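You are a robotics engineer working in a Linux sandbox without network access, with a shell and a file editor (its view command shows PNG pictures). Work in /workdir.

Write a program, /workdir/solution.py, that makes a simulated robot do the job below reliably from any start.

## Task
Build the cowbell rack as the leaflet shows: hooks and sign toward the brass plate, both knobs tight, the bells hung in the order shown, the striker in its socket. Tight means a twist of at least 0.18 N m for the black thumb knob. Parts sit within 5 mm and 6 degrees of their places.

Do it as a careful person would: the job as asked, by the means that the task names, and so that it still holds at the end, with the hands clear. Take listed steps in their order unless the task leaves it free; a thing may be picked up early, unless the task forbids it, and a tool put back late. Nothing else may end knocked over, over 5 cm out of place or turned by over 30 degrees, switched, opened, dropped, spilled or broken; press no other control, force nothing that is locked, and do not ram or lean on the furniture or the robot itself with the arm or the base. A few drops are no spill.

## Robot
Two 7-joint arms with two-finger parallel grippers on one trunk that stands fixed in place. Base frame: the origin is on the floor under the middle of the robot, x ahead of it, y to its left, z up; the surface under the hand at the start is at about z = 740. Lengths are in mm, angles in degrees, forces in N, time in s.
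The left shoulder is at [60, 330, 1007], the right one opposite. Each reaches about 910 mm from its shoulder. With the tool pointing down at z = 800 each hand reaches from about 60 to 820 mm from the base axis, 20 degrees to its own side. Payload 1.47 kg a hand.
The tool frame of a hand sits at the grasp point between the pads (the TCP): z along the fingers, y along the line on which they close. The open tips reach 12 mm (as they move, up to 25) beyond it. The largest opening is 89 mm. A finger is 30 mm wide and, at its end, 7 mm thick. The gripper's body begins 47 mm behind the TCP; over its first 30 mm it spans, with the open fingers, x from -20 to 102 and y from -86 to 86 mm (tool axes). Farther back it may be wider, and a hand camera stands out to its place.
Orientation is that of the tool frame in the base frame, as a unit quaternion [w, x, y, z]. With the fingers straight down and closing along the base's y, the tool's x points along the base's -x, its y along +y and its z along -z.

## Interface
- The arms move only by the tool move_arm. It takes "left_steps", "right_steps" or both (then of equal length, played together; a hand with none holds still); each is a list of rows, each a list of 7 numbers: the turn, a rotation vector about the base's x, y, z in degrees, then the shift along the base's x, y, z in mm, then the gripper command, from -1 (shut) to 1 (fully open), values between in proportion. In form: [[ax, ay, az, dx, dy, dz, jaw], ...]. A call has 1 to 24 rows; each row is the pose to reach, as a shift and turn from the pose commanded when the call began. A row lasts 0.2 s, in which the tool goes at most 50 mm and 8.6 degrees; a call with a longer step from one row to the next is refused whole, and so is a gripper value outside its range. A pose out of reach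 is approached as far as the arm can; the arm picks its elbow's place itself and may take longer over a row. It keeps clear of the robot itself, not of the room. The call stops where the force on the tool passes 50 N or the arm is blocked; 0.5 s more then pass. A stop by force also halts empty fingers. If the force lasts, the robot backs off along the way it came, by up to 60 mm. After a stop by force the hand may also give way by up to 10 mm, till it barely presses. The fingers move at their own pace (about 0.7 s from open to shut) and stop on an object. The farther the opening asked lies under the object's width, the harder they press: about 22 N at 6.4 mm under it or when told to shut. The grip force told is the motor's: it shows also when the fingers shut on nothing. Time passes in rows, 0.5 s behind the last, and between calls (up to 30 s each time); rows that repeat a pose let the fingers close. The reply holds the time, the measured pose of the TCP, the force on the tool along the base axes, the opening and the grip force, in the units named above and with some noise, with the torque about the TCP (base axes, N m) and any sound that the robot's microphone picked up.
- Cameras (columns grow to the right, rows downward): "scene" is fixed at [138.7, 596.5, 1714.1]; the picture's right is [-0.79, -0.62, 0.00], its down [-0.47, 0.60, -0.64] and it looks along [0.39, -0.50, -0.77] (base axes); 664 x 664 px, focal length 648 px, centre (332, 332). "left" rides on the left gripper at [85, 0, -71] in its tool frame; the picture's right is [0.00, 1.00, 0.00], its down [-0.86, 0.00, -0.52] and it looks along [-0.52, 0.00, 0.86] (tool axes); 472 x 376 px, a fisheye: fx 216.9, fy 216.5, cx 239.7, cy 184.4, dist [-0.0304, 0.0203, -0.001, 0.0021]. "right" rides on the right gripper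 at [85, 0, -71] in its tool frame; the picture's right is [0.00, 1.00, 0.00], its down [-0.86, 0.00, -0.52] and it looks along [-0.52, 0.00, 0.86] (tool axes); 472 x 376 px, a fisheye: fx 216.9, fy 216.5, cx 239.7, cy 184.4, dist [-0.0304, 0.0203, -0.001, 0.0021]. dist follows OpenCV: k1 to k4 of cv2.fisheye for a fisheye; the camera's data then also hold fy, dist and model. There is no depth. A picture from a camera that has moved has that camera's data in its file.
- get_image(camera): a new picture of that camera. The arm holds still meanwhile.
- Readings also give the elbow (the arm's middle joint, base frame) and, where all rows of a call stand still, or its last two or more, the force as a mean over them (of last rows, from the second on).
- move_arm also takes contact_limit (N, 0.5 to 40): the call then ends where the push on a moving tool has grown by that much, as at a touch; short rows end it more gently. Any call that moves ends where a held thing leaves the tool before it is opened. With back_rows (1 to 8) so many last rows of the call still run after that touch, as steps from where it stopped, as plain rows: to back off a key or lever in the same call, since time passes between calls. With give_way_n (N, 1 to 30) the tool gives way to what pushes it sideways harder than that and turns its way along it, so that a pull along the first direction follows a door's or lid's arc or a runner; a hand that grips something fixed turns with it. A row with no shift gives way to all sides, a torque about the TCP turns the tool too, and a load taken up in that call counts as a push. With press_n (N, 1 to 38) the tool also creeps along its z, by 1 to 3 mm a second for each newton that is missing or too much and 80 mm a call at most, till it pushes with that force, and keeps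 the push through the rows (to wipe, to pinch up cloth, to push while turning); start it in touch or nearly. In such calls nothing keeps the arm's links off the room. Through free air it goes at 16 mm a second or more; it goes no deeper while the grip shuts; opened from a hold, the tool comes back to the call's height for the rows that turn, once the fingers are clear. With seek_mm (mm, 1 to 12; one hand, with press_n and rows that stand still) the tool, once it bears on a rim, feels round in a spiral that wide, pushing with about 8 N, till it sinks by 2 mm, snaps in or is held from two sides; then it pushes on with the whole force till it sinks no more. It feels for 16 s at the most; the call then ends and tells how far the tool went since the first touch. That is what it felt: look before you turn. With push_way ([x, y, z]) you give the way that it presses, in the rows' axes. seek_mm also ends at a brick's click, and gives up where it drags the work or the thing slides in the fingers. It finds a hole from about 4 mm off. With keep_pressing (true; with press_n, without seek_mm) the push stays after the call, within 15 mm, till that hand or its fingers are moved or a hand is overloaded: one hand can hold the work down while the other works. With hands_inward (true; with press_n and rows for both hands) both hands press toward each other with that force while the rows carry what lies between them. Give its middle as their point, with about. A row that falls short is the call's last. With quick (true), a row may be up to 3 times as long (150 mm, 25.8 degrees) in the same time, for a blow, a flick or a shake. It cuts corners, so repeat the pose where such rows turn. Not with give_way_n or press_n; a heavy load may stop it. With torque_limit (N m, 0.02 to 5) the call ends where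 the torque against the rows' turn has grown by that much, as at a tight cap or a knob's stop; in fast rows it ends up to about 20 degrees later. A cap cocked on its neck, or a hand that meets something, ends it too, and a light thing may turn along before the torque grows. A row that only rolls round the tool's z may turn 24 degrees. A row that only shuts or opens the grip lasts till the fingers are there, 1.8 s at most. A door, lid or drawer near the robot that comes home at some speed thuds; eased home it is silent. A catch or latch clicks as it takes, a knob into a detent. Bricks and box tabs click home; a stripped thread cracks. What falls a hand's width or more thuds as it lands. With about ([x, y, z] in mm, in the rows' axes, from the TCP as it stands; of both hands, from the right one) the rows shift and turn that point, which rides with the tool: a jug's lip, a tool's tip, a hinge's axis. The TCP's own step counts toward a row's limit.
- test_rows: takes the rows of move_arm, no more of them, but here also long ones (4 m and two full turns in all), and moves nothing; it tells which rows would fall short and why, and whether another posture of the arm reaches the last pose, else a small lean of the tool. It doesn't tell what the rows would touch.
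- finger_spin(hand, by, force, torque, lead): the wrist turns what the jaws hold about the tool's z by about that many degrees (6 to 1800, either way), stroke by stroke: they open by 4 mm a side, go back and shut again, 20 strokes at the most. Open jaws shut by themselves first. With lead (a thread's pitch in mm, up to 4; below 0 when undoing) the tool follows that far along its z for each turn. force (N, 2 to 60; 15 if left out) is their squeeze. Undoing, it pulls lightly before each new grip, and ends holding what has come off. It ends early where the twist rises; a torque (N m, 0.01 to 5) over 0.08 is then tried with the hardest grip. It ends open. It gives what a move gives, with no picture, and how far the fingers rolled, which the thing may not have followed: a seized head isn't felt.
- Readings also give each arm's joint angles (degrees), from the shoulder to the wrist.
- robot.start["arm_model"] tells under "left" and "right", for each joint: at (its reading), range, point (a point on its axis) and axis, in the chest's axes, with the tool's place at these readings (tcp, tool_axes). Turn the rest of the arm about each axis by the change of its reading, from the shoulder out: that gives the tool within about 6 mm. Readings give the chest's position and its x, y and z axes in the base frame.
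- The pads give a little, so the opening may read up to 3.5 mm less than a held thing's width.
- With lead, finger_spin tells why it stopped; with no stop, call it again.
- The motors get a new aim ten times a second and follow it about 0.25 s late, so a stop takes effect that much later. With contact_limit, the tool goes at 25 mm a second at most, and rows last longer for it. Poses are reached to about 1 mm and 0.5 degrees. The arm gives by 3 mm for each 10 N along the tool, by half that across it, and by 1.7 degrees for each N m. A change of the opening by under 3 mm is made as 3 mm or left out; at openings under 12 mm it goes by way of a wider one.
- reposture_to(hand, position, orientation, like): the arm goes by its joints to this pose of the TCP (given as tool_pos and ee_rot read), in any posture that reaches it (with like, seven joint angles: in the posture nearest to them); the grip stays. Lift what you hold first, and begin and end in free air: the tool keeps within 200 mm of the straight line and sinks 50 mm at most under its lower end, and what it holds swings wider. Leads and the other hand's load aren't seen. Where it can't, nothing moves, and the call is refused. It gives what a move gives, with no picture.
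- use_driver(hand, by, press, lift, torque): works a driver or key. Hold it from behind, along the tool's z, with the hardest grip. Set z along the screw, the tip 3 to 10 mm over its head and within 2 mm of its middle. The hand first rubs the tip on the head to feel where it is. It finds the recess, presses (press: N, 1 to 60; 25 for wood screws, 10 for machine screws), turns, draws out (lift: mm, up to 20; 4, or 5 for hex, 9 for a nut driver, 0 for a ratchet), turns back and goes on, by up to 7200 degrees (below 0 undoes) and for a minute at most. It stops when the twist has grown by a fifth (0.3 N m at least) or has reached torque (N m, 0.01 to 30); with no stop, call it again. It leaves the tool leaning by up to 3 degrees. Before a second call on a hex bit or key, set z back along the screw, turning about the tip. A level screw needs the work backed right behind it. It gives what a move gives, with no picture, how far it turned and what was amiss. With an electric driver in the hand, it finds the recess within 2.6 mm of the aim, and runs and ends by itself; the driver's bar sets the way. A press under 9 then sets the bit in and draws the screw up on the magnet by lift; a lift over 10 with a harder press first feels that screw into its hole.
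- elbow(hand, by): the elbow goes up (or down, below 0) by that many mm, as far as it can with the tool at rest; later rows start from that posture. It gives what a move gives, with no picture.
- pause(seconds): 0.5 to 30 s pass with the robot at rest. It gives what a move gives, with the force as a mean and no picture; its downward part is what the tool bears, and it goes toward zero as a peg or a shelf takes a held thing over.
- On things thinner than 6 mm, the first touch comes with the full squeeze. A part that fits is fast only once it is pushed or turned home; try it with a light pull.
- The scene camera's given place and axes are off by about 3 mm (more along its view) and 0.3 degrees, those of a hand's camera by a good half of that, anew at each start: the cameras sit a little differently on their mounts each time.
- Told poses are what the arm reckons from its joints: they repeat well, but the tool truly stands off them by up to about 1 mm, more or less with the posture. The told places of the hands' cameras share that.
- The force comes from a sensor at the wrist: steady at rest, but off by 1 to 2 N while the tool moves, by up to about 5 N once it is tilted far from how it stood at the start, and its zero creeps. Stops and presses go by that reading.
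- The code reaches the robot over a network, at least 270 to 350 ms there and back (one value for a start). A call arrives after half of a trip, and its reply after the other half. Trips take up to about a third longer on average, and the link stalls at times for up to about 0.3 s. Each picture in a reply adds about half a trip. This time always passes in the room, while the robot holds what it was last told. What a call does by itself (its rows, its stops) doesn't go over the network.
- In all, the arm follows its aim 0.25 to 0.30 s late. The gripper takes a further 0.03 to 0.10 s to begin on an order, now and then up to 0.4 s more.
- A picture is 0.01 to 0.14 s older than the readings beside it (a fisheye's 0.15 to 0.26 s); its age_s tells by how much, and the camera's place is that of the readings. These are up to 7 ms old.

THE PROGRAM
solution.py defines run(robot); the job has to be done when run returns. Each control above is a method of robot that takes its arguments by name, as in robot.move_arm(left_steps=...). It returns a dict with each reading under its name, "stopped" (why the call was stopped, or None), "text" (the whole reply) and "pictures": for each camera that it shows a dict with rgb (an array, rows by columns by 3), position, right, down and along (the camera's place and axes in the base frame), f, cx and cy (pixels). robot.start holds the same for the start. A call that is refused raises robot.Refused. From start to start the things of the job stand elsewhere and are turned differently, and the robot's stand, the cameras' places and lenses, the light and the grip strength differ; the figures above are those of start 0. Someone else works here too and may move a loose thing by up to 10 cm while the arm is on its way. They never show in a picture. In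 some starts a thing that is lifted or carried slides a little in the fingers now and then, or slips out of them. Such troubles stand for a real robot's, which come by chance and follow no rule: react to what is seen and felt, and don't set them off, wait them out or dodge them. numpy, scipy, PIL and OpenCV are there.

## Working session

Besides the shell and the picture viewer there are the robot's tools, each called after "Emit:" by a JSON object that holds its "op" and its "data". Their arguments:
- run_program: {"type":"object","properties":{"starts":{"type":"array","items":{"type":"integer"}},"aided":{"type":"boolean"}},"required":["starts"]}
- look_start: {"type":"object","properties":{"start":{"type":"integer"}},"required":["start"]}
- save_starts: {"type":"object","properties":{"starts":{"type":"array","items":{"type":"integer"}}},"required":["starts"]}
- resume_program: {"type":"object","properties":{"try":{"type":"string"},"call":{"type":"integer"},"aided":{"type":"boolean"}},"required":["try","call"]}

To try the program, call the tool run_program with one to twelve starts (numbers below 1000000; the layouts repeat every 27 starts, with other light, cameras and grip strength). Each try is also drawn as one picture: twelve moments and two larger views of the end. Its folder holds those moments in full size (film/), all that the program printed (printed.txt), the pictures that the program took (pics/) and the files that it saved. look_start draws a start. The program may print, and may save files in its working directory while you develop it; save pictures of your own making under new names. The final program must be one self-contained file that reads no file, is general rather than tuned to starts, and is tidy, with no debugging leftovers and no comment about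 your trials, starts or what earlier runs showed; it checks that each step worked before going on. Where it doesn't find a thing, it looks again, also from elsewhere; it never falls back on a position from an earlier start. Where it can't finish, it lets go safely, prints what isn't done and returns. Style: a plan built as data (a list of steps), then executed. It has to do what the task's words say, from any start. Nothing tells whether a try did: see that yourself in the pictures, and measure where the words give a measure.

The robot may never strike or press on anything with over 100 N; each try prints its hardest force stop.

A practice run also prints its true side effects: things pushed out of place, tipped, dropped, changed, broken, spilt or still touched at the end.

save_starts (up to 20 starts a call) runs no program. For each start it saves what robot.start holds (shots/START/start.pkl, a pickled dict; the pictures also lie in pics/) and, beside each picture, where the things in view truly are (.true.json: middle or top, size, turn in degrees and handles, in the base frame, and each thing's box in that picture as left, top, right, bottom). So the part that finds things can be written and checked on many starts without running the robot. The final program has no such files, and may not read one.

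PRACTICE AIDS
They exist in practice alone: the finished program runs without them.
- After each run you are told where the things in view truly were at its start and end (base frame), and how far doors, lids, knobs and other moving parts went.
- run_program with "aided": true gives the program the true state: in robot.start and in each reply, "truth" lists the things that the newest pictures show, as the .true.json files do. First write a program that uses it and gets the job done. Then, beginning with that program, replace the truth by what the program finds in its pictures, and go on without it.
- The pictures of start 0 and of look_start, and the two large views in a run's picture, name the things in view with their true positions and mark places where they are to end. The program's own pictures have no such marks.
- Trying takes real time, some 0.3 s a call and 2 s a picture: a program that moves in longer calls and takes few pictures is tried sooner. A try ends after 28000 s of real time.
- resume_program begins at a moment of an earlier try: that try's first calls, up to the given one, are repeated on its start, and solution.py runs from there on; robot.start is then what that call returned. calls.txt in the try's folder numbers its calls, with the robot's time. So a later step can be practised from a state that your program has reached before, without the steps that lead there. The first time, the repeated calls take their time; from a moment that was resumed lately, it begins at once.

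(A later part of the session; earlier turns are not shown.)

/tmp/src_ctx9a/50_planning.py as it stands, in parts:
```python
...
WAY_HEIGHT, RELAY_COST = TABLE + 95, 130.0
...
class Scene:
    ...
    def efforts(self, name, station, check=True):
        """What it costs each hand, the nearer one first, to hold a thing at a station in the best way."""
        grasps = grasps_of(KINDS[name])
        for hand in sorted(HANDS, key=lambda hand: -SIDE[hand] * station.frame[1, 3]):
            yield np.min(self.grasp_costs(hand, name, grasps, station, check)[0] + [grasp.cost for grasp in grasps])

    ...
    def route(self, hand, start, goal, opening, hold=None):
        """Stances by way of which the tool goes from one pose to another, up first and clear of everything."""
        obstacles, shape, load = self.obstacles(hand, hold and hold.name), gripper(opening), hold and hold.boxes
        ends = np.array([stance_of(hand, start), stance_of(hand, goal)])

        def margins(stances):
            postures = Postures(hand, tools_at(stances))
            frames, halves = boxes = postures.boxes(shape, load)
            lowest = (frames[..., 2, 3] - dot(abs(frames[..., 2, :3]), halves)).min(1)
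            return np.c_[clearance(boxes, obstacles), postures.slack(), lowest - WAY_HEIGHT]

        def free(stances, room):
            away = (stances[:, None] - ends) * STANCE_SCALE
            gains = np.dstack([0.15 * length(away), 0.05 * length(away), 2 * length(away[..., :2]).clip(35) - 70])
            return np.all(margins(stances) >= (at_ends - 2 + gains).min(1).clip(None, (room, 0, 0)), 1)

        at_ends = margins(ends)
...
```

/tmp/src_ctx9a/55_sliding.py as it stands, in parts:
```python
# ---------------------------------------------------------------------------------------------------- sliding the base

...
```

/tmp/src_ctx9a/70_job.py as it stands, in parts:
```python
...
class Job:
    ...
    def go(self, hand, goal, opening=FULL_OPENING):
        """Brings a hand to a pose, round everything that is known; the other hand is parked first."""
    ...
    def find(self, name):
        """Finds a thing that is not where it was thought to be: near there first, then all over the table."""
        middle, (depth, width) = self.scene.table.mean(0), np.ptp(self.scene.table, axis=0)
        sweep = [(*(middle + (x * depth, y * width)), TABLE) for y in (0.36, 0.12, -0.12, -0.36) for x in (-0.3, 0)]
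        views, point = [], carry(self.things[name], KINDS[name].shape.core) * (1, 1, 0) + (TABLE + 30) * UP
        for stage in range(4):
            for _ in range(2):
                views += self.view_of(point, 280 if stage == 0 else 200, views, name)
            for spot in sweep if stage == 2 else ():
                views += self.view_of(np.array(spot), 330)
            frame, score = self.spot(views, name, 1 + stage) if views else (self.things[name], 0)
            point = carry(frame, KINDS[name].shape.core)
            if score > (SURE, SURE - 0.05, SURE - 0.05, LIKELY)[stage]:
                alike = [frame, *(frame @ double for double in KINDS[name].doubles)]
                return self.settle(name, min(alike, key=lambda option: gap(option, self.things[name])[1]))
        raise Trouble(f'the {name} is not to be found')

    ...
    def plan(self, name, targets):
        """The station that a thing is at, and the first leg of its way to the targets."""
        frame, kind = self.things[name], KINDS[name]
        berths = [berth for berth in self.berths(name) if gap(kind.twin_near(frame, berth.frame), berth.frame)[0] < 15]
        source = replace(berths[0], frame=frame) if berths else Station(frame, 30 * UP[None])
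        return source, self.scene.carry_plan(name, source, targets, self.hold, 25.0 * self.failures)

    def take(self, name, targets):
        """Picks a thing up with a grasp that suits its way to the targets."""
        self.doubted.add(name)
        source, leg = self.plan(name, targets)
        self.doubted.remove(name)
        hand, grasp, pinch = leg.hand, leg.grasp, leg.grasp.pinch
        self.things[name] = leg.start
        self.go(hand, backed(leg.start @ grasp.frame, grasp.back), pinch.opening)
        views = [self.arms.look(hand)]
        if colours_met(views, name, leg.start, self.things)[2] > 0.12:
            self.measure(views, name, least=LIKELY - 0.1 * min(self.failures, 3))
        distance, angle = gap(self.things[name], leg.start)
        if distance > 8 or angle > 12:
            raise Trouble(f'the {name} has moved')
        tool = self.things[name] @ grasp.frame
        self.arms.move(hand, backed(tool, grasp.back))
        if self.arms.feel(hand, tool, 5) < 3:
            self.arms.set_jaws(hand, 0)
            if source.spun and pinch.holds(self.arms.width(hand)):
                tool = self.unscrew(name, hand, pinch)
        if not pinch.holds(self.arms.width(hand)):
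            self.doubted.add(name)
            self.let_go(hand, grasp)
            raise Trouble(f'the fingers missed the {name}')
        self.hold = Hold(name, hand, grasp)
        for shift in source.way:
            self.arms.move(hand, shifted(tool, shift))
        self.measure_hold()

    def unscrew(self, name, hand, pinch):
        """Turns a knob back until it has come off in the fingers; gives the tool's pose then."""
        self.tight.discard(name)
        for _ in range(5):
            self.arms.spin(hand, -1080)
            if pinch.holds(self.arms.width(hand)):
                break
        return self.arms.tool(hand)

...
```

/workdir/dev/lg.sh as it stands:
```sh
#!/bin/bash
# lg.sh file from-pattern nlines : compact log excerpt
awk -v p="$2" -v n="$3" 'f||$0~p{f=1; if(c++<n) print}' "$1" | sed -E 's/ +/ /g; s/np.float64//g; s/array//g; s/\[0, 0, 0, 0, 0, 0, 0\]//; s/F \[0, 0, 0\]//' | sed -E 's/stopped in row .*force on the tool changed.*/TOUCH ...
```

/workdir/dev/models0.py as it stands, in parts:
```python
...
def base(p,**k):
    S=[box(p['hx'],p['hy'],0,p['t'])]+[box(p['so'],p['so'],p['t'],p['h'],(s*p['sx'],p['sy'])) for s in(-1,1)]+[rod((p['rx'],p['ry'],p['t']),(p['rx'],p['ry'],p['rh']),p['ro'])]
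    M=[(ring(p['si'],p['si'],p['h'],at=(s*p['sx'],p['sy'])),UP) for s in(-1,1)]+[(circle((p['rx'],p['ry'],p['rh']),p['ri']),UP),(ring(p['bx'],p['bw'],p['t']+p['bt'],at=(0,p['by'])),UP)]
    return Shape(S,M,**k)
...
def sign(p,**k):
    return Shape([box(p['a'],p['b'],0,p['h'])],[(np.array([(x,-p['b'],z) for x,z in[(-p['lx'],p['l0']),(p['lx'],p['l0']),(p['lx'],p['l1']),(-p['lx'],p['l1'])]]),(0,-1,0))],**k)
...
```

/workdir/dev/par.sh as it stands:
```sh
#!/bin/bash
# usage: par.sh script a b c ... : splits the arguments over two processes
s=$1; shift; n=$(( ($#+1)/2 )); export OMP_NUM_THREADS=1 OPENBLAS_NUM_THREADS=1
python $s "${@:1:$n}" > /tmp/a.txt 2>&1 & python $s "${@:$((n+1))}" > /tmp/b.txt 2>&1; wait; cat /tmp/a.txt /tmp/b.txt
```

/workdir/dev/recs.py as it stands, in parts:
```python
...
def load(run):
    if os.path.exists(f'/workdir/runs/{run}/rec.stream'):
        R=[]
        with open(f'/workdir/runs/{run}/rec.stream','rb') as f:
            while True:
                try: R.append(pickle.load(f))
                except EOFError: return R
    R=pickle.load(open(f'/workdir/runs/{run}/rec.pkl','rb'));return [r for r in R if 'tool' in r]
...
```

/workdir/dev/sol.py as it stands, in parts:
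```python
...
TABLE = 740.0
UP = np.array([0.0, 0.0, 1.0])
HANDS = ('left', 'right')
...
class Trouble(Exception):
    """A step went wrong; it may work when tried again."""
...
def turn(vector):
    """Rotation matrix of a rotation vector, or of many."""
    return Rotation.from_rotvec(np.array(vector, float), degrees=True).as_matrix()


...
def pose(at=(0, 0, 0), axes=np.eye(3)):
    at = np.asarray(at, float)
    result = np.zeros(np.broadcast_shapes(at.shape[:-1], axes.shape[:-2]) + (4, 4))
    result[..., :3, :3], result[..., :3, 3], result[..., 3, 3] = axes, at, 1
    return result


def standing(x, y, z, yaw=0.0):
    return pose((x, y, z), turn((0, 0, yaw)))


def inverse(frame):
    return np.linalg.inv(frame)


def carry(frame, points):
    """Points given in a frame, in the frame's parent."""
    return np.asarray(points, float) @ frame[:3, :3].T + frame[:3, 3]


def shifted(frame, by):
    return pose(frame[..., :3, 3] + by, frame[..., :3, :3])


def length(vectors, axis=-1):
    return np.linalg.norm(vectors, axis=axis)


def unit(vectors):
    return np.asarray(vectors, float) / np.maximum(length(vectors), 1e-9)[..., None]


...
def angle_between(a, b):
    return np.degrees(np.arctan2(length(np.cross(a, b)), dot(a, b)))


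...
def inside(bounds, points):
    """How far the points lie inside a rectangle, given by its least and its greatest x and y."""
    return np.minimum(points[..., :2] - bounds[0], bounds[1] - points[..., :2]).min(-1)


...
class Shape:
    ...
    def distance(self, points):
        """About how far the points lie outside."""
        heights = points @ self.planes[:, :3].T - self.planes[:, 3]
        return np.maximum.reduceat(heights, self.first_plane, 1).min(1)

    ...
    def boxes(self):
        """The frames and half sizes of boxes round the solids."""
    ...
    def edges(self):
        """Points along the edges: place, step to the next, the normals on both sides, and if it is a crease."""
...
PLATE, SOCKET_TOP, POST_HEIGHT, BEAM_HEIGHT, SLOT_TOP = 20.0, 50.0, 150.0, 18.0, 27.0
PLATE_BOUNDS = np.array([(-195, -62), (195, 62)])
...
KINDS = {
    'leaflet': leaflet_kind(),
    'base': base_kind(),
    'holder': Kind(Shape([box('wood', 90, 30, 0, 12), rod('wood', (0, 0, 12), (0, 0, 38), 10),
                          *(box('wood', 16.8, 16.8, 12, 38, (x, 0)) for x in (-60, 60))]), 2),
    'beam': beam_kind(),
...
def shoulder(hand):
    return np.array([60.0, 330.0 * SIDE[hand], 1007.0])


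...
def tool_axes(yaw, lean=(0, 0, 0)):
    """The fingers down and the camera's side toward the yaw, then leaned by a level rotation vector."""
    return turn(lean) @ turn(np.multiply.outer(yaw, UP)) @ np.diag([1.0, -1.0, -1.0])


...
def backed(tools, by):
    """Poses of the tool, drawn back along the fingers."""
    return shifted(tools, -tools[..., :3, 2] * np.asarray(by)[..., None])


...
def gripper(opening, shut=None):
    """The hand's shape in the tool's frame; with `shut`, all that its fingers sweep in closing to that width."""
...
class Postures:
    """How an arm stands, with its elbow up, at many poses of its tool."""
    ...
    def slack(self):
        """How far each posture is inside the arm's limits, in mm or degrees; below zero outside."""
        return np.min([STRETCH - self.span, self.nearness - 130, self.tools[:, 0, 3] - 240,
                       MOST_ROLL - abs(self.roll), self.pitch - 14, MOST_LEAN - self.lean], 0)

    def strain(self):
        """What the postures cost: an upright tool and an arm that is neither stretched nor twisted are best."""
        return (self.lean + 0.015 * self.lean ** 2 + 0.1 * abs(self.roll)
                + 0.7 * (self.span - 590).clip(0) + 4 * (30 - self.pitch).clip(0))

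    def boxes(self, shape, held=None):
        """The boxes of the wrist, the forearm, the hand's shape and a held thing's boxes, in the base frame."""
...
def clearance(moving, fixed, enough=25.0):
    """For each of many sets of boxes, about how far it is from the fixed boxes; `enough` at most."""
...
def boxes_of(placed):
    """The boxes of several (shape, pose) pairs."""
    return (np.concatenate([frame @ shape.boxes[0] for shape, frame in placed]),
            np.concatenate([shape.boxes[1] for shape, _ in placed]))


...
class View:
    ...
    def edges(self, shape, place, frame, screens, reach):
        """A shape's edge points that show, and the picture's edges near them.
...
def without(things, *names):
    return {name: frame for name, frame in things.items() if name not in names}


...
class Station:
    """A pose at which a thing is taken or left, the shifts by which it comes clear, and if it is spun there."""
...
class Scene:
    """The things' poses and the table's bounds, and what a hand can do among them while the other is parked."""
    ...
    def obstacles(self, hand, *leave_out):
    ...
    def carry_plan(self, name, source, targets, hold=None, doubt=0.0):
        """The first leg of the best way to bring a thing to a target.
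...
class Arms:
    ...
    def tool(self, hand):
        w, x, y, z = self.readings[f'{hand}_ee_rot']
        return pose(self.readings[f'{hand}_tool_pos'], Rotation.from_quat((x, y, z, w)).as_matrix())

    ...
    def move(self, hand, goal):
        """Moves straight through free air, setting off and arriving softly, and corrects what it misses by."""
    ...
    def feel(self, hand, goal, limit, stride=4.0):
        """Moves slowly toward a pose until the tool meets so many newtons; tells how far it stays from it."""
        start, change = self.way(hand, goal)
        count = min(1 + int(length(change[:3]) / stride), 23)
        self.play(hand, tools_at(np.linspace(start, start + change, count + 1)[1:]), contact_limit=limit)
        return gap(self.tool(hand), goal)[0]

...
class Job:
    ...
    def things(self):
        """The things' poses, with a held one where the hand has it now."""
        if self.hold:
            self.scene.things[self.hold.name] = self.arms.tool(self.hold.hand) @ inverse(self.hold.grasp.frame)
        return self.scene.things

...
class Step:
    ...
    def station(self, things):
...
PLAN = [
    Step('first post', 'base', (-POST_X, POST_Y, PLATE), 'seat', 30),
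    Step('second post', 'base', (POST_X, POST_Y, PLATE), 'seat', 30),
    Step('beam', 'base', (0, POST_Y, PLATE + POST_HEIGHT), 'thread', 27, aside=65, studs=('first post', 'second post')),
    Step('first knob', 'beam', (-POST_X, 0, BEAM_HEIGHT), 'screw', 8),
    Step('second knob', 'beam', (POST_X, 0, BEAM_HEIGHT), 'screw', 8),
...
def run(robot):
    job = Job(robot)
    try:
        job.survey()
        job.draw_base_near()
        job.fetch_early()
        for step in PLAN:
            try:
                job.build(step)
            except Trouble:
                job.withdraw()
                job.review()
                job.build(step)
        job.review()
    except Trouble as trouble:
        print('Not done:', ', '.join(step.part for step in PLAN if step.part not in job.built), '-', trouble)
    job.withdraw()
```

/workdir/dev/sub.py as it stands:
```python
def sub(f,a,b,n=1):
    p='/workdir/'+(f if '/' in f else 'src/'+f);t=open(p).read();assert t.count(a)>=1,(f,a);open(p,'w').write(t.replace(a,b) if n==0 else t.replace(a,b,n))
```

```bash
cd /workdir && sleep 240; cat /tmp/drop_?.txt | wc -l; cat /tmp/drop_?.txt | grep -c ' ok'; cat /tmp/drop_?.txt | grep -v ' ok' | sed 's/first //;s/second //;s/red //;s/yellow //;s/green //;s/white //' | sort -k2,2 -k5,5 | tr -s ' '
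```

```text
279
218
1 beam FAIL rest 0 at [787. 361. 740.] inbase [-368. 116. 0.] 2
0 beam FAIL rest 1 at [608. 95. 774.] inbase [-88. -32. 34.] 5
10 beam FAIL rest 1 at [485. -62. 754.] inbase [ -28. -185. 14.] 5
11 beam FAIL rest 1 at [ 479. -196. 754.] inbase [-134. 139. 14.] 4
14 beam FAIL rest 1 at [ 546. -110. 774.] inbase [120. -52. 34.] 4
18 beam FAIL rest 1 at [502. -91. 754.] inbase [-71. 151. 14.] 4
19 beam FAIL rest 1 at [762. 429. 754.] inbase [-535. 215. 14.] 4
2 beam FAIL rest 1 at [ 487. -130. 754.] inbase [ 63. -183. 14.] 4
21 beam FAIL rest 1 at [534. 218. 754.] inbase [319. 133. 14.] 4
26 beam FAIL rest 1 at [ 602. -423. 754.] inbase [-425. 56. 14.] 4
4 beam FAIL rest 1 at [544. -89. 754.] inbase [-87. -83. 14.] 4
15 beam FAIL rest 2 at [852. 174. 767.] inbase [-156. 195. 27.] 4
17 beam FAIL rest 2 at [ 466. -152. 767.] inbase [ -99. -185. 27.] 4
0 bell FAIL rest 0 at [681. -93. 760.] inbase [107. 19. 20.] 2
15 bell FAIL rest 0 at [ 761. -155. 740.] inbase [168. 88. 0.] 1
2 bell FAIL rest 0 at [ 698. -153. 760.] inbase [119. 22. 20.] 2
22 bell FAIL rest 0 at [662. -47. 760.] inbase [117. 9. 20.] 2
5 bell FAIL rest 0 at [679. 31. 760.] inbase [-57. 22. 20.] 2
11 bell FAIL rest 1 at [758. -91. 756.] inbase [ -1. -128. 16.] 3
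12 bell FAIL rest 1 at [528. -7. 761.] inbase [ 44. -108. 21.] 3
16 bell FAIL rest 1 at [772. 107. 761.] inbase [-34. 154. 21.] 3
17 bell FAIL rest 1 at [ 566. -293. 759.] inbase [ 50. -97. 19.] 3
19 bell FAIL rest 1 at [855. -88. 761.] inbase [ -9. 198. 21.] 3
21 bell FAIL rest 1 at [711. -73. 755.] inbase [ 57. -85. 15.] 2
6 bell FAIL rest 1 at [480. -17. 759.] inbase [ 141. -112. 19.] 3
6 bell FAIL rest 1 at [506. -43. 755.] inbase [168. -87. 15.] 3
7 bell FAIL rest 1 at [ 819. -145. 755.] inbase [ 30. 180. 15.] 3
18 bell FAIL rest 2 at [708. 36. 761.] inbase [ 11. -76. 21.] 3
21 knob FAIL rest 0 at [637. 8. 760.] inbase [127. 0. 20.] 10
24 knob FAIL rest 0 at [695. -43. 760.] inbase [86. 29. 20.] 8
6 knob FAIL rest 0 at [596. 261. 760.] inbase [-133. 14. 20.] 10
1 knob FAIL rest 1 at [ 672. -149. 774.] inbase [141. -2. 34.] 16
12 knob FAIL rest 1 at [694. 0. 774.] inbase [ 3. 52. 34.] 14
13 knob FAIL rest 1 at [687. -75. 774.] inbase [126. 51. 34.] 12
16 knob FAIL rest 1 at [629. 77. 774.] inbase [-1. 12. 34.] 16
17 knob FAIL rest 1 at [731. -34. 754.] inbase [-193. 90. 14.] 15
18 knob FAIL rest 1 at [555. 194. 754.] inbase [197. 41. 14.] 15
19 knob FAIL rest 1 at [ 783. -234. 754.] inbase [119. 97. 14.] 11
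26 knob FAIL rest 1 at [674. 69. 774.] inbase [ 63. -37. 34.] 12
3 post FAIL rest 1 at [752. 143. 751.] inbase [ 139. -163. 11.] 2
1 sign FAIL rest 3 at [672. 73. 766.] inbase [-81. -1. 26.] 6
11 sign FAIL rest 3 at [634. -21. 766.] inbase [56. 3. 26.] 6
12 sign FAIL rest 3 at [691. 462. 746.] inbase [-448. -45. 6.] 6
4 sign FAIL rest 3 at [622. 212. 746.] inbase [-367. 52. 6.] 6
6 sign FAIL rest 3 at [575. 120. 766.] inbase [ 8. -13. 26.] 6
18 sign FAIL rest 4 at [598. 123. 766.] inbase [118. 13. 26.] 6
19 sign FAIL rest 4 at [ 662. -125. 766.] inbase [-13. 1. 26.] 6
26 sign FAIL rest 4 at [573. 71. 766.] inbase [70. 64. 26.] 5
3 sign FAIL rest 4 at [587. 60. 766.] inbase [116. 20. 26.] 5
9 sign FAIL rest 4 at [692. 95. 766.] inbase [-43. 44. 26.] 5
1 striker FAIL rest 1 at [706. 43. 766.] inbase [-50. 34. 26.] 6
14 striker FAIL rest 1 at [635. -32. 766.] inbase [39. 35. 26.] 7
15 striker FAIL rest 1 at [573. 151. 766.] inbase [-147. -85. 26.] 8
17 striker FAIL rest 1 at [ 581. -271. 746.] inbase [ 30. -81. 6.] 8
18 striker FAIL rest 1 at [584. 137. 766.] inbase [135. 24. 26.] 6
19 striker FAIL rest 1 at [779. 24. 746.] inbase [-134. 147. 6.] 5
2 striker FAIL rest 1 at [ 671. -195. 766.] inbase [156. -12. 26.] 6
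4 striker FAIL rest 1 at [ 628. -183. 766.] inbase [ 22. -20. 26.] 6
5 striker FAIL rest 1 at [620. 107. 766.] inbase [-127. -45. 26.] 7
6 striker FAIL rest 1 at [645. 4. 766.] inbase [126. 53. 26.] 7
8 striker FAIL rest 1 at [ 610. -198. 766.] inbase [ 19. -47. 26.] 6
```

```bash
cd /workdir && cp -r src /tmp/src_ctx10a && cp solution.py /workdir/v/solution_batch025.py; cat src/10_geometry.py; cat dev/sub.py; cat /tmp/drop_?.txt | wc -l
```

```text
# ---------------------------------------------------------------------------------------------------- geometry

def turn(vector):
    """Rotation matrix of a rotation vector, or of many."""
    return Rotation.from_rotvec(np.array(vector, float), degrees=True).as_matrix()


def turn_of(matrix):
    """Rotation vector of a rotation matrix or a pose, or of many."""
    return Rotation.from_matrix(matrix[..., :3, :3]).as_rotvec(degrees=True)


def pose(at=(0, 0, 0), axes=np.eye(3)):
    at = np.asarray(at, float)
    result = np.zeros(np.broadcast_shapes(at.shape[:-1], axes.shape[:-2]) + (4, 4))
    result[..., :3, :3], result[..., :3, 3], result[..., 3, 3] = axes, at, 1
    return result


def standing(x, y, z, yaw=0.0):
    return pose((x, y, z), turn((0, 0, yaw)))


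def inverse(frame):
    return np.linalg.inv(frame)


def carry(frame, points):
    """Points given in a frame, in the frame's parent."""
    return np.asarray(points, float) @ frame[:3, :3].T + frame[:3, 3]


def shifted(frame, by):
    return pose(frame[..., :3, 3] + by, frame[..., :3, :3])


def length(vectors, axis=-1):
    return np.linalg.norm(vectors, axis=axis)


def unit(vectors):
    return np.asarray(vectors, float) / np.maximum(length(vectors), 1e-9)[..., None]


def dot(a, b):
    return np.sum(a * b, -1)


def angle_between(a, b):
    return np.degrees(np.arctan2(length(np.cross(a, b)), dot(a, b)))


def swing(a, b):
    """The least rotation that takes one direction to another, as a rotation vector."""
    return unit(np.cross(a, b)) * angle_between(a, b)[..., None]


def bearing(vectors):
    return np.degrees(np.arctan2(vectors[..., 1], vectors[..., 0]))


def wrap(angle):
    return (angle + 180) % 360 - 180


def gap(a, b):
    """Distance and angle between two poses."""
    return length(a[:3, 3] - b[:3, 3]), length(turn_of(a[:3, :3] @ b[:3, :3].T))


def between(a, b, share):
    return pose(a[:3, 3] + share * (b - a)[:3, 3], turn(share * turn_of(b[:3, :3] @ a[:3, :3].T)) @ a[:3, :3])


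def inside(bounds, points):
    """How far the points lie inside a rectangle, given by its least and its greatest x and y."""
    return np.minimum(points[..., :2] - bounds[0], bounds[1] - points[..., :2]).min(-1)
def sub(f,a,b,n=1):
    p='/workdir/'+(f if '/' in f else 'src/'+f);t=open(p).read();assert t.count(a)>=1,(f,a);open(p,'w').write(t.replace(a,b) if n==0 else t.replace(a,b,n))
289
```

```bash
cd /workdir && cat >> src/55_sliding.py <<'EOF'


def awkwardness(scene, name, spots):
    """How bad spots are for taking a part up: near the rack, other things or the table's edge, or far away."""
    reach = np.min([length((spots - shoulder(hand))[:, :2]) for hand in HANDS], 0)
    gaps = [KINDS[other].shape.distance(carry(inverse(frame), spots))
            for other, frame in without(scene.things, name, 'base').items()]
    return ((110 + inside(PLATE_BOUNDS, carry(inverse(scene.things['base']), spots))).clip(0)
            + (70 - np.min(gaps, 0)).clip(0) + 2 * (100 - inside(scene.table, spots)).clip(0)
            + 0.5 * (reach - 520).clip(0))


def shoves(scene, name, push):
    """The ways to push a part so far with shut fingers: cost, hand, and its poses from outside to the end."""
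    leans = [(0, 0, 0), *(turn(way * UP)[:, 0] * lean for way in range(0, 360, 20) for lean in (20, 35, 48, 60))]
    axes = np.array([tool_axes(yaw, lean) for yaw in range(0, 360, 45) for lean in leans])
    shape, along, across = KINDS[name].shape, unit(push), unit(np.cross(UP, push))
    core, part = carry(scene.things[name], shape.core), carry(scene.things[name], shape.edges[0])
    rear = ((part - core) @ along)[abs((part - core) @ across) < 20].min()
    points, top = gripper(0).edges[0][::3] @ axes.transpose(0, 2, 1), part[:, 2].max()
    for hand, floor in product(HANDS, {round(part[:, 2].min()), TABLE + PLATE}):
        heights = floor + 4 - points[..., 2].min(1)
        fronts = np.where(points[..., 2] + heights[:, None] < top, points @ along, -100).max(1)
        spots = core + np.outer(rear - 5 - fronts, along) - np.outer(20 * axes[:, :, 2] @ across, across)
        first = pose(np.c_[spots[:, :2], heights], axes)[Postures(hand, pose(spots, axes)).slack() > -10]
        for lift in (0, top - floor) if top > floor + 9 and len(first) else ():
            over = shifted(first, lift * UP)
            stops = np.stack([backed(over, 100), over, first, shifted(first, push + 5 * along)], 1)
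            costs = np.zeros(len(stops))
            for stage, share in product((2, 1, 0), (0, 1, 0.5, 0.25, 0.75)):
                postures = Postures(hand, stops[:, stage] * (1 - share) + stops[:, stage + 1] * share)
                room = clearance(postures.boxes(gripper(0)), scene.obstacles(hand, stage == 2 and name), 14)
                fine = (room > 2) & (postures.slack() > -3)
                stops, costs = stops[fine], np.maximum(costs, postures.strain() + 5 * (14 - room))[fine]
            yield from ((cost + lift, hand, way) for cost, way in zip(costs, stops))


def shove(scene, name):
    """The hand and the poses of a push that gets a part out into the open, or as near to that as can be."""
    frame, shape = scene.things[name], KINDS[name].shape
    others = boxes_of([(KINDS[other].shape, at) for other, at in without(scene.things, name).items()])
    pushes = np.array([travel * turn(way * UP)[:, 0] for way in range(0, 360, 20) for travel in (30, 60, 100)])
    spots = carry(frame, shape.core) + pushes
    for i in np.argsort(awkwardness(scene, name, spots) + scene.random.uniform(0, 20, len(spots))):
        way = shifted(frame, np.linspace(0.2 * pushes[i], pushes[i], 8) + 3 * UP)
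        room = clearance((way[:, None] @ shape.boxes[0], shape.boxes[1]), others).min()
        options = list(shoves(scene, name, pushes[i])) if room > 0 and inside(scene.table, spots[i]) > 60 else []
        if options:
            return min(options, key=lambda option: option[0])[1:]
    raise Trouble(f'no hand can get at the {name}')
EOF
python build.py; cat > dev/t_shove.py <<'EOF'
import time
from data import *
for a in sys.argv[1:]:
    n=int(a);rng=np.random.default_rng(n)
    for name,T,tb,ok in pickle.load(open(f'/workdir/v/drop{n}.pkl','rb')):
        if ok=='ok' or (name=='beam' and T[name][2,2]<.7): continue
        sc=Scene(T,tb);k=KINDS[name];step=[s for s in PLAN if s.part==name][0];t=time.time();txt=[];res='STUCK'
        p0=carry(inverse(T['base']),carry(T[name],k.shape.core)).round()
        for i in range(5):
            try: hand,st=shove(sc,name)
            except Trouble: res='NOPUSH';break
            d=(st[3]-st[2])[:3,3];txt.append(f"{hand[0]}{(d@T['base'][:3,:3])[:2].round().astype(int)}L{angle_between(st[0][:3,2],-UP):.0f}")
            for j in range(50):
                c=pose(carry(T[name],k.shape.core));F=shifted(c@standing(0,0,0,rng.normal()*20)@inverse(c)@T[name],d*rng.uniform(.7,1)+np.r_[rng.normal(size=2)*(6+j/2),0])
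                low=carry(F,k.shape.corners)[:,2].min();lev=TABLE+19.6*(inside(PLATE_BOUNDS,carry(inverse(T['base']),carry(F,k.shape.core)))>0);F=shifted(F,(lev-low)*UP)
                if clearance(((shifted(F,1.5*UP)@k.shape.boxes[0])[None],k.shape.boxes[1]),boxes_of([(KINDS[m].shape,f) for m,f in without(T,name).items()]))[0]>0: break
            T[name]=F
            try: sc.carry_plan(name,Station(F,30*UP[None]),[step.station(T)]);res='ok';break
            except Trouble: pass
        print(n,name,round(T[name][2,2],1),p0[:2],res,' '.join(txt),round(time.time()-t),flush=True)
EOF
timeout 570 dev/par.sh dev/t_shove.py 0 1 2 3 4 5 6 7
```

```text
2060 lines
0 white bell 1.0 [107.  19.] NOPUSH l[-36  54]L60 r[16 31]L60 42
1 beam 1.0 [-368.  116.] ok l[-35  -6]L48 2
1 second knob 0.0 [142. -10.] ok r[104  18]L60 88
1 sign 0.0 [-96.  19.] NOPUSH l[57 32]L48 l[37 98]L60 22
1 striker 0.1 [-79.   3.] NOPUSH l[-12  33]L60 l[23 61]L60 27
2 green bell 1.0 [119.  22.] NOPUSH l[-33  56]L60 r[-27  22]L60 l[ 5 35]L60 13
2 striker 0.1 [115. -24.] ok r[-79 -69]L60 r[ 54 -90]L60 27
3 first post 0.0 [ 190. -109.] ok l[-67 -81]L20 1
3 sign 0.0 [95.  7.] ok l[ 37 -98]L60 10
4 sign 0.0 [-342.   48.] ok l[  16 -104]L48 6
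4 striker 0.1 [-21. -20.] ok l[105  -2]L48 r[-82 -66]L60 r[ 50 -92]L60 38
5 yellow bell 1.0 [-57.  22.] NOPUSH r[ 26 102]L60 14
5 striker 0.1 [-99. -12.] NOPUSH l[35 -3]L60 l[85 62]L60 44
6 first knob 1.0 [-133.   14.] ok l[ 89 -56]L60 5
6 sign 0.0 [-17.  -8.] ok l[ 65 -83]L60 4
6 yellow bell -0.1 [ 162. -100.] ok l[ 20 -62]L60 5
6 white bell -0.1 [149. -86.] ok l[ 65 -83]L20 3
6 striker 0.1 [133.  11.] STUCK r[-40  51]L60 r[-23 -26]L60 l[ 1 35]L60 r[-13 -32]L48 l[31 16]L60 73
7 white bell -0.1 [ 38. 163.] NOPUSH  10
```

```bash
cd /workdir && python - <<'EOF'
import sys;sys.path.insert(0,'dev')
from sub import sub
sub('55_sliding.py','''    return ((110 + inside(PLATE_BOUNDS, carry(inverse(scene.things['base']), spots))).clip(0)
''','''    base = scene.things['base']
    rack = inside(PLATE_BOUNDS * ((1, 1), (1, 10)), carry(inverse(base), spots) * (1, np.sign(base[0, 1]), 1))
    return ((110 + rack).clip(0)
''')
sub('55_sliding.py','''    rear = ((part - core) @ along)[abs((part - core) @ across) < 20].min()
    points, top = gripper(0).edges[0][::3] @ axes.transpose(0, 2, 1), part[:, 2].max()
''','''    aside, top = (part - core) @ across, part[:, 2].max()
    rear = ((part - core) @ along)[abs(aside) < 20].min()
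    points = (gripper(0).edges[0][::3] - 20 * UP) @ axes.transpose(0, 2, 1)
    abreast = abs(points @ across) < min(abs(aside).max(), 35)
''')
sub('55_sliding.py','''np.where(points[..., 2] + heights[:, None] < top, points @ along, -100).max(1)
        spots = core + np.outer(rear - 5 - fronts, along) - np.outer(20 * axes[:, :, 2] @ across, across)
        first = pose(np.c_[spots[:, :2], heights], axes)[Postures(hand, pose(spots, axes)).slack() > -10]
''','''np.where(abreast & (points[..., 2] + heights[:, None] < top), points @ along, -100).max(1)
        first = backed(pose(np.c_[core[:2] + np.outer(rear - 5 - fronts, along[:2]), heights], axes), 20)
        first = first[Postures(hand, first).slack() > -3]
''')
EOF
python build.py; timeout 570 dev/par.sh dev/t_shove.py 0 1 2 3 4 5 6 7
```

```text
2064 lines
0 white bell 1.0 [107.  19.] STUCK l[25 24]L60 l[25 24]L60 r[-25 -24]L48 l[16 31]L60 r[-34  10]L60 32
1 beam 1.0 [-368.  116.] ok l[-35  -6]L48 1
1 second knob 0.0 [142. -10.] ok r[  -1 -105]L60 29
1 sign 0.0 [-96.  19.] ok l[  -1 -105]L48 4
1 striker 0.1 [-79.   3.] ok l[  -1 -105]L60 3
2 green bell 1.0 [119.  22.] STUCK l[-7 34]L60 r[61 23]L60 r[-35  -1]L20 r[-33 -13]L48 r[-33  11]L35 24
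2 striker 0.1 [115. -24.] ok r[ -16 -104]L60 3
3 first post 0.0 [ 190. -109.] ok l[41 50]L20 l[-22 -27]L35 7
3 sign 0.0 [95.  7.] ok l[-37  98]L60 3
4 sign 0.0 [-342.   48.] ok l[  16 -104]L48 3
4 striker 0.1 [-21. -20.] ok r[  16 -104]L60 16
5 yellow bell 1.0 [-57.  22.] ok l[-53 -38]L60 l[-20 -29]L60 12
5 striker 0.1 [-99. -12.] ok l[  11 -104]L60 24
6 first knob 1.0 [-133.   14.] ok l[  32 -100]L60 4
6 sign 0.0 [-17.  -8.] ok r[  32 -100]L60 4
6 yellow bell -0.1 [ 162. -100.] ok r[ 20 -62]L48 5
6 white bell -0.1 [149. -86.] ok l[ 65 -83]L20 3
6 striker 0.1 [133.  11.] ok r[  -4 -105]L60 4
7 white bell -0.1 [ 38. 163.] ok r[102 -25]L60 r[102 -25]L48 8
```

```bash
cd /workdir && timeout 570 dev/par.sh dev/t_shove.py $(seq 8 26)
```

```text
8 striker 0.1 [-16. -23.] ok r[  10 -105]L60 22
9 sign 0.0 [-45.  19.] ok l[  -5 -105]L48 l[  -5 -105]L48 12
11 sign 0.0 [68. 25.] ok r[-46  94]L60 7
11 green bell -0.1 [  17. -117.] ok r[-105    8]L60 4
12 second knob 0.0 [ 6. 45.] ok l[ 55 -89]L60 18
12 sign 0.0 [-423.  -42.] ok l[ -15 -104]L20 6
12 red bell -0.1 [  71. -102.] ok l[-78 -70]L20 4
13 second knob 0.0 [134.  52.] ok r[   5 -105]L60 r[ -31 -100]L60 84
14 striker 0.1 [-4. 38.] ok r[ 39 -97]L60 24
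15 green bell 1.0 [168.  88.] ok r[-10  33]L60 r[ 88 -57]L60 8
15 striker 0.1 [-143.  -42.] ok l[  31 -100]L60 20
16 second knob 0.0 [-5. 19.] ok l[   2 -105]L60 67
16 red bell -0.1 [-25. 128.] ok l[-34  -7]L60 l[-92  51]L60 l[-103  -20]L60 15
17 first knob 0.0 [-194.   82.] ok l[-101   27]L60 160
17 yellow bell -0.1 [ 26. -96.] ok r[ 60 -86]L48 6
17 striker 0.1 [-13. -81.] ok r[  27 -101]L60 3
18 second knob 0.0 [205.  41.] ok l[ 22 103]L60 113
18 sign 0.0 [95. 22.] ok l[-15 104]L60 4
18 white bell -0.1 [ -5. -87.] ok l[105  -3]L60 l[105  -3]L60 9
18 striker 0.1 [92. 22.] ok l[-15 104]L60 3
19 second knob 0.0 [126. 101.] ok r[62 20]L60 r[62 20]L60 82
19 sign 0.0 [-17.  26.] ok r[  14 -104]L48 l[ 78 -70]L48 12
19 red bell -0.1 [-36. 197.] NOPUSH l[-19 -30]L60 35
19 striker 0.1 [-167.  120.] ok l[-19 -30]L60 l[19 30]L48 15
21 second knob 1.0 [127.   0.] ok r[-50  92]L60 3
21 white bell -0.1 [ 75. -91.] ok l[ 49 -43]L60 l[ 60 -24]L60 l[105  -3]L48 19
22 green bell 1.0 [117.   9.] ok r[ 25 102]L60 r[ 59 -26]L60 10
23 yellow bell -0.1 [125. -94.] ok l[ 19 -62]L20 7
23 striker 0.1 [-112.  -24.] ok l[  31 -100]L60 3
24 second knob 1.0 [86. 29.] ok r[ 43 -96]L60 4
25 first knob 0.0 [-231.   50.] NOPUSH l[ 13 -32]L60 l[  1 -35]L60 r[-13  32]L48 l[ 13 -32]L60 79
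25 green bell -0.1 [ -7. 113.] NOPUSH  17
25 striker 0.1 [-159.  -22.] ok l[   3 -105]L60 27
26 first knob 0.0 [ 55. -39.] ok l[  5 105]L60 91
26 sign 0.0 [82. 42.] ok l[-31 100]L48 3
```

```bash
cd /workdir && cat dev/wrap.py; cat dev/lx.sh; cat build.py
```

```text
"""Development harness: logs what the program does to log.txt, and saves views."""
import sol,time,pickle,traceback,numpy as np,cv2,functools
from sol import *
from data import truth_of,draw
np.set_printoptions(suppress=True,precision=1,linewidth=200)
CAP=1000;LOG=None;T0=time.time();JOB=[None];N=[0,0];TRUTH={};REC=[]
def log(*a):
    global LOG
    if LOG is None: LOG=open('log.txt','w')
    print(f'[{N[0]} {time.time()-T0:.0f}s]',*a,file=LOG,flush=True)
def P(F): return f'{F[:3,3]} {turn_of(F)}'
class Spy:
    def __init__(s,r): s.r=r;s.start=r.start;s.Refused=r.Refused
    def __getattr__(s,k):
        def f(**a):
            if N[0]>CAP: raise RuntimeError('cap')
            out=getattr(s.r,k)(**a);N[0]+=1
            if k=='get_image': s.truth=out.get('truth');REC.append(dict(call=N[0],hand=a['camera'],pic=out['pictures'][a['camera']],truth=s.truth));return out
            s.text=out.get('text')
            h=a.get('hand') or ('left' if 'left_steps' in a else 'right');o={k:v for k,v in a.items() if 'steps' not in k and k not in('hand','position','orientation','like')}
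            if o or out['stopped'] or out.get('heard') or k!='move_arm':
                log('   ',k,h,o,np.array(out[h+'_tool_pos']),'F',out[h+'_wrist_force'],'T',out.get(h+'_torque'),'w',out[h+'_grip_width'],(out['stopped'] or '')[:150],out.get('heard') or '',{k:v for k,v in out.items() if not k.startswith(('left','right','chest')) and k not in('t','text','stopped','pictures','truth','heard')} or '')
            return out
        return f
def patch(obj,name,after=None,before=None):
    f=getattr(obj,name)
    @functools.wraps(f)
    def g(*a,**k):
        if before: before(*a,**k)
        r=f(*a,**k)
        if after: after(r,*a,**k)
        return r
    setattr(obj,name,g)
def tr(name,F):
    t=getattr(JOB[0].arms.robot,'truth',None)
    if not t: return ''
    key=name.split()[0] if 'bell' in name else name.split()[-1]
    c=[x for x in t if key in x['name'].split()]
    if not c: return ''
    m=carry(F,KINDS[name].shape.middle);x=min(c,key=lambda x:length(m-x['centre']))
    return f"| truth d{np.array(x['centre'])-m} yaw {x['yaw']} tilt {x['tilt']}"
def looked(v,arms,hand):
    j=JOB[0];REC[-1].update(tool=arms.tool(hand),width=arms.width(hand),mount=v.mount.error.copy(),things=dict(j.things),hold=j.hold and (j.hold.name,j.hold.grasp.frame),table=j.scene.table)
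    with open('rec.stream','ab') as f: pickle.dump(REC.pop(),f)
def tracked(r,views,guess,things,table):
    d=r[0]@inverse(guess.frame);log('  track',guess.name,len(views),f'{r[1]:.2f}',P(r[0]),'moved',carry(r[0],guess.shape.middle)-carry(guess.frame,guess.shape.middle),turn_of(d),tr(guess.name,r[0]))
    if N[0]>30: cv2.imwrite(f'o{N[0]:03d}_{guess.name.replace(" ","_")}.jpg',np.hstack([draw(v,{**things,guess.name:r[0]},1.5,only=[guess.name]) for v in views[-2:]])[...,::-1])
patch(sol.Arms,'look',looked);patch(sol,'track',tracked)
patch(sol,'search',lambda r,v,n,*a:log('  search',n,len(v),f'{r[1]:.2f}',P(r[0]),tr(n,r[0])))
patch(sol.Job,'__init__',lambda r,j,rb:JOB.__setitem__(0,j))
patch(sol.Scene,'carry_plan',lambda l,s,n,src,tg,hold=None,doubt=0:log(' plan',n,'held' if hold else '',l.hand,'pinch',l.grasp.pinch.centre,'from',stance_of(l.hand,l.start@l.grasp.frame),'to',stance_of(l.hand,l.end@l.grasp.frame),'' if l.target in tg else 'RELAY'))
patch(sol,'stroke',lambda r,*a:log(' stroke',r[0],stance_of(r[0],r[1]),(r[2]-r[1])[:2,3]))
patch(sol,'slide_goal',lambda r,*a:log('slide',P(r[0]),'->',P(r[-1])))
patch(sol.Job,'build',before=lambda j,s:log('STEP',s.part));patch(sol.Job,'review',before=lambda j:log('STEP review'));patch(sol.Job,'move_aside',before=lambda j,n,k:log('ASIDE',n))
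patch(sol.Job,'find',before=lambda j,n:log(' FIND',n))
patch(sol.Arms,'straighten',before=lambda a,h:log(' straighten',h,a.readings[h+'_joint angles']))
patch(sol.Job,'misfit',lambda r,j,s:log(' misfit',s.part,f'{r:.2f}',P(inverse(j.things[s.bearer])@j.things[s.part])))
def held(r,j,step=None):
    n=j.hold.name;log('  hold',n,tr(n,j.things[n]),*((step.bearer,tr(step.bearer,j.things[step.bearer])) if step else ()),'mount',j.arms.mounts[j.hold.hand].error*[1,1,1,10,10,10])
patch(sol.Job,'measure_hold',held)
VIEWS=[None]
patch(sol,'fit',before=lambda v,*a,**k:VIEWS.__setitem__(0,v))
def inspected(r,j,s,v):
    n=s.part;VIEWS[0]=v;log('  inspect',n,r,f'{agreement(VIEWS[0],n,j.things[n],j.things):.2f}',tr(n,j.things[n]))
    cv2.imwrite(f'i{N[0]:03d}_{n.replace(" ","_")}.jpg',np.hstack([draw(v,j.things,1.5,only=[n,s.bearer]) for v in VIEWS[0][-2:]])[...,::-1])
patch(sol.Job,'bears_out',inspected)
patch(sol.Trouble,'__init__',lambda r,e,*a:log('TROUBLE',*a,[ (np.array(JOB[0].arms.readings[h+'_tool_pos']),JOB[0].arms.readings[h+'_joint angles'],JOB[0].arms.width(h)) for h in HANDS if not JOB[0].arms.parked(h)],(getattr(JOB[0].arms.robot,'text','') or '')[:300].replace('\n',' ') if 'short' in a[0] else ''))
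_route=sol.Scene.route
def route(s,*a):
    try: return _route(s,*a)
    except Trouble:
        pickle.dump((dict(s.things),s.table,a),open(f'route{N[0]}.pkl','wb'));raise
sol.Scene.route=route
def run(robot,fn=None):
    try: (fn or sol.run)(Spy(robot))
    except Exception: log(traceback.format_exc());print('CRASH')
    log('END',JOB[0].built,'t',JOB[0].arms.readings['t'])
_cp=sol.Scene.carry_plan
def cp(s,*a):
    try: return _cp(s,*a)
    except Trouble:
        pickle.dump((dict(s.things),s.table,a[:3]),open(f'plan{N[0]}.pkl','wb'));raise
sol.Scene.carry_plan=cp
def run_extra(robot):
    """The job, then a forced second placing of one part (to practise the mending)."""
    def fn(spy):
        sol.run(spy);j=JOB[0];log('MAIN DONE',len(j.built),'t',j.arms.readings['t'])
        log('TRUTH',[(x['name'],x['centre'],x['yaw'],x['tilt']) for x in robot.get_image(camera='scene').get('truth') or []])
        if len(j.built)==11 and N[0]<520:
            s=PLAN[[6,7,8,9,5,7,3,8][int(sum(robot.start['left_tool_pos'])*10)%8]];log('EXTRA',s.part);j.built.discard(s.part)
            j.persist(lambda:j.bring(s.part,[s.station(j.things)],s));j.build(s);j.withdraw()
    run(robot,fn)
#!/bin/bash
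# lx.sh start from to [grep-pattern] [width]
dev/lg.sh runs/$1/log.txt "" 100000 300 | awk -F'[][]' -v a=$2 -v b=$3 '$2>=a && $2<=b' | grep -E "${4:-.}" | grep -vE "straighten|reposture" | sed -E 's/ mount \[.*//; s/\[\(\(.*//; s/pinch \(0, 0, ([0-9]+)[.0-9]*\)/p\1/; s/\.0\b//g; s/\. / /g; s/\.\]/]/g; s/\[ /[/g; s/-0\b /0 /g; s/truth //g' | cut -c1-${5:-170}
import glob,sys
text='\n\n\n'.join(open(f).read().strip('\n') for f in sorted(glob.glob('/workdir/src/[0-9]*.py')))+'\n'
open('/workdir/dev/sol.py','w').write(text)
if len(sys.argv)>1 and sys.argv[1]=='final': open('/workdir/solution.py','w').write(text)
print(text.count('\n'),'lines')
```

```bash
cd /workdir && python - <<'EOF'
import sys;sys.path.insert(0,'dev')
from sub import sub
sub('55_sliding.py',"np.linspace(0.2 * pushes[i], pushes[i], 8)","np.linspace(5 * unit(pushes[i]), pushes[i], 12)")
sub('55_sliding.py',"---------------------------------------------------------------------------------------------------- sliding the base","---------------------------------------------------------------------------------------------------- sliding things")
sub('70_job.py','''        source, leg = self.plan(name, targets)
        self.doubted.remove(name)
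''','''        try:
            source, leg = self.plan(name, targets)
        except Trouble:
            if self.failures > 1 and min(self.scene.efforts(name, targets[0])) < np.inf:
                self.nudge(name)
            raise
        self.doubted.remove(name)
''')
sub('70_job.py','''    def unscrew(self''','''    def nudge(self, name):
        """Pushes a part that no hand can take toward the open table, and backs out the way it came."""
        hand, stops = shove(self.scene, name)
        self.go(hand, stops[0], 0)
        way_back = []
        for last, stop in zip(stops, stops[1:]):
            way_back.insert(0, last)
            if self.arms.feel(hand, stop, 8) > 4:
                break
        if len(way_back) == 3:
            self.things[name] = shifted(self.things[name], (self.arms.tool(hand) - stops[2])[:3, 3])
        for stop in way_back:
            self.arms.move(hand, stop)

    def unscrew(self''')
sub('70_job.py','''        raise Trouble(f'the {name} is not to be found')''','''        self.failures += 2
        raise Trouble(f'the {name} is not to be found')''')
sub('70_job.py','''            except Trouble:
                self.failures += 1
''','''            except Trouble as trouble:
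                print('Setback:', trouble)
                self.failures += 1
''')
sub('50_planning.py','''        """Stances by way of which the tool goes from one pose to another, up first and clear of everything."""
''','''        """Stances by way of which the tool goes from one pose to another: up first, clear of everything, and with
        a load well within the table's edge."""
''')
sub('50_planning.py','''            return np.c_[clearance(boxes, obstacles), postures.slack(), lowest - WAY_HEIGHT]
''','''            within = inside(self.table, stances) if hold else np.full(len(stances), np.inf)
            return np.c_[clearance(boxes, obstacles), postures.slack(), lowest - WAY_HEIGHT, within]
''')
sub('50_planning.py','''            gains = np.dstack([0.15 * length(away), 0.05 * length(away), 2 * length(away[..., :2]).clip(35) - 70])
            return np.all(margins(stances) >= (at_ends - 2 + gains).min(1).clip(None, (room, 0, 0)), 1)
''','''            apart, aside = length(away), length(away[..., :2])
            gains = np.dstack([0.15 * apart, 0.05 * apart, 2 * aside.clip(35) - 70, -0.1 * apart.clip(None, 300)])
            return np.all(margins(stances) >= (at_ends - 2 + gains).min(1).clip(None, (room, 0, 0, 10 * room - 90)), 1)
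''')
EOF
python build.py; sed -n '/def route/,/raise Trouble/p' src/50_planning.py | head -24
```

```text
2088 lines
    def route(self, hand, start, goal, opening, hold=None):
        """Stances by way of which the tool goes from one pose to another: up first, clear of everything, and with
        a load well within the table's edge."""
        obstacles, shape, load = self.obstacles(hand, hold and hold.name), gripper(opening), hold and hold.boxes
        ends = np.array([stance_of(hand, start), stance_of(hand, goal)])

        def margins(stances):
            postures = Postures(hand, tools_at(stances))
            frames, halves = boxes = postures.boxes(shape, load)
            lowest = (frames[..., 2, 3] - dot(abs(frames[..., 2, :3]), halves)).min(1)
            within = inside(self.table, stances) if hold else np.full(len(stances), np.inf)
            return np.c_[clearance(boxes, obstacles), postures.slack(), lowest - WAY_HEIGHT, within]

        def free(stances, room):
            away = (stances[:, None] - ends) * STANCE_SCALE
            apart, aside = length(away), length(away[..., :2])
            gains = np.dstack([0.15 * apart, 0.05 * apart, 2 * aside.clip(35) - 70, -0.1 * apart.clip(None, 300)])
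            return np.all(margins(stances) >= (at_ends - 2 + gains).min(1).clip(None, (room, 0, 0, 10 * room - 90)), 1)

        at_ends = margins(ends)
        raised = [np.r_[end[:3] + rise * UP + inward * unit((shoulder(hand) - end[:3]) * (1, 1, 0)), end[3:]]
                  for end in ends for rise in (35, 70, 120, 190) for inward in (0, 30)]
        for count, spread, room in ((30, 0.6, 18), (90, 1.2, 18), (90, 0.4, 8), (120, 1, 5)):
            loose = ends[0] + self.random.uniform(-0.2, 1.2, (6 * count, 1)).clip(0, 1) * (ends[1] - ends[0])
```

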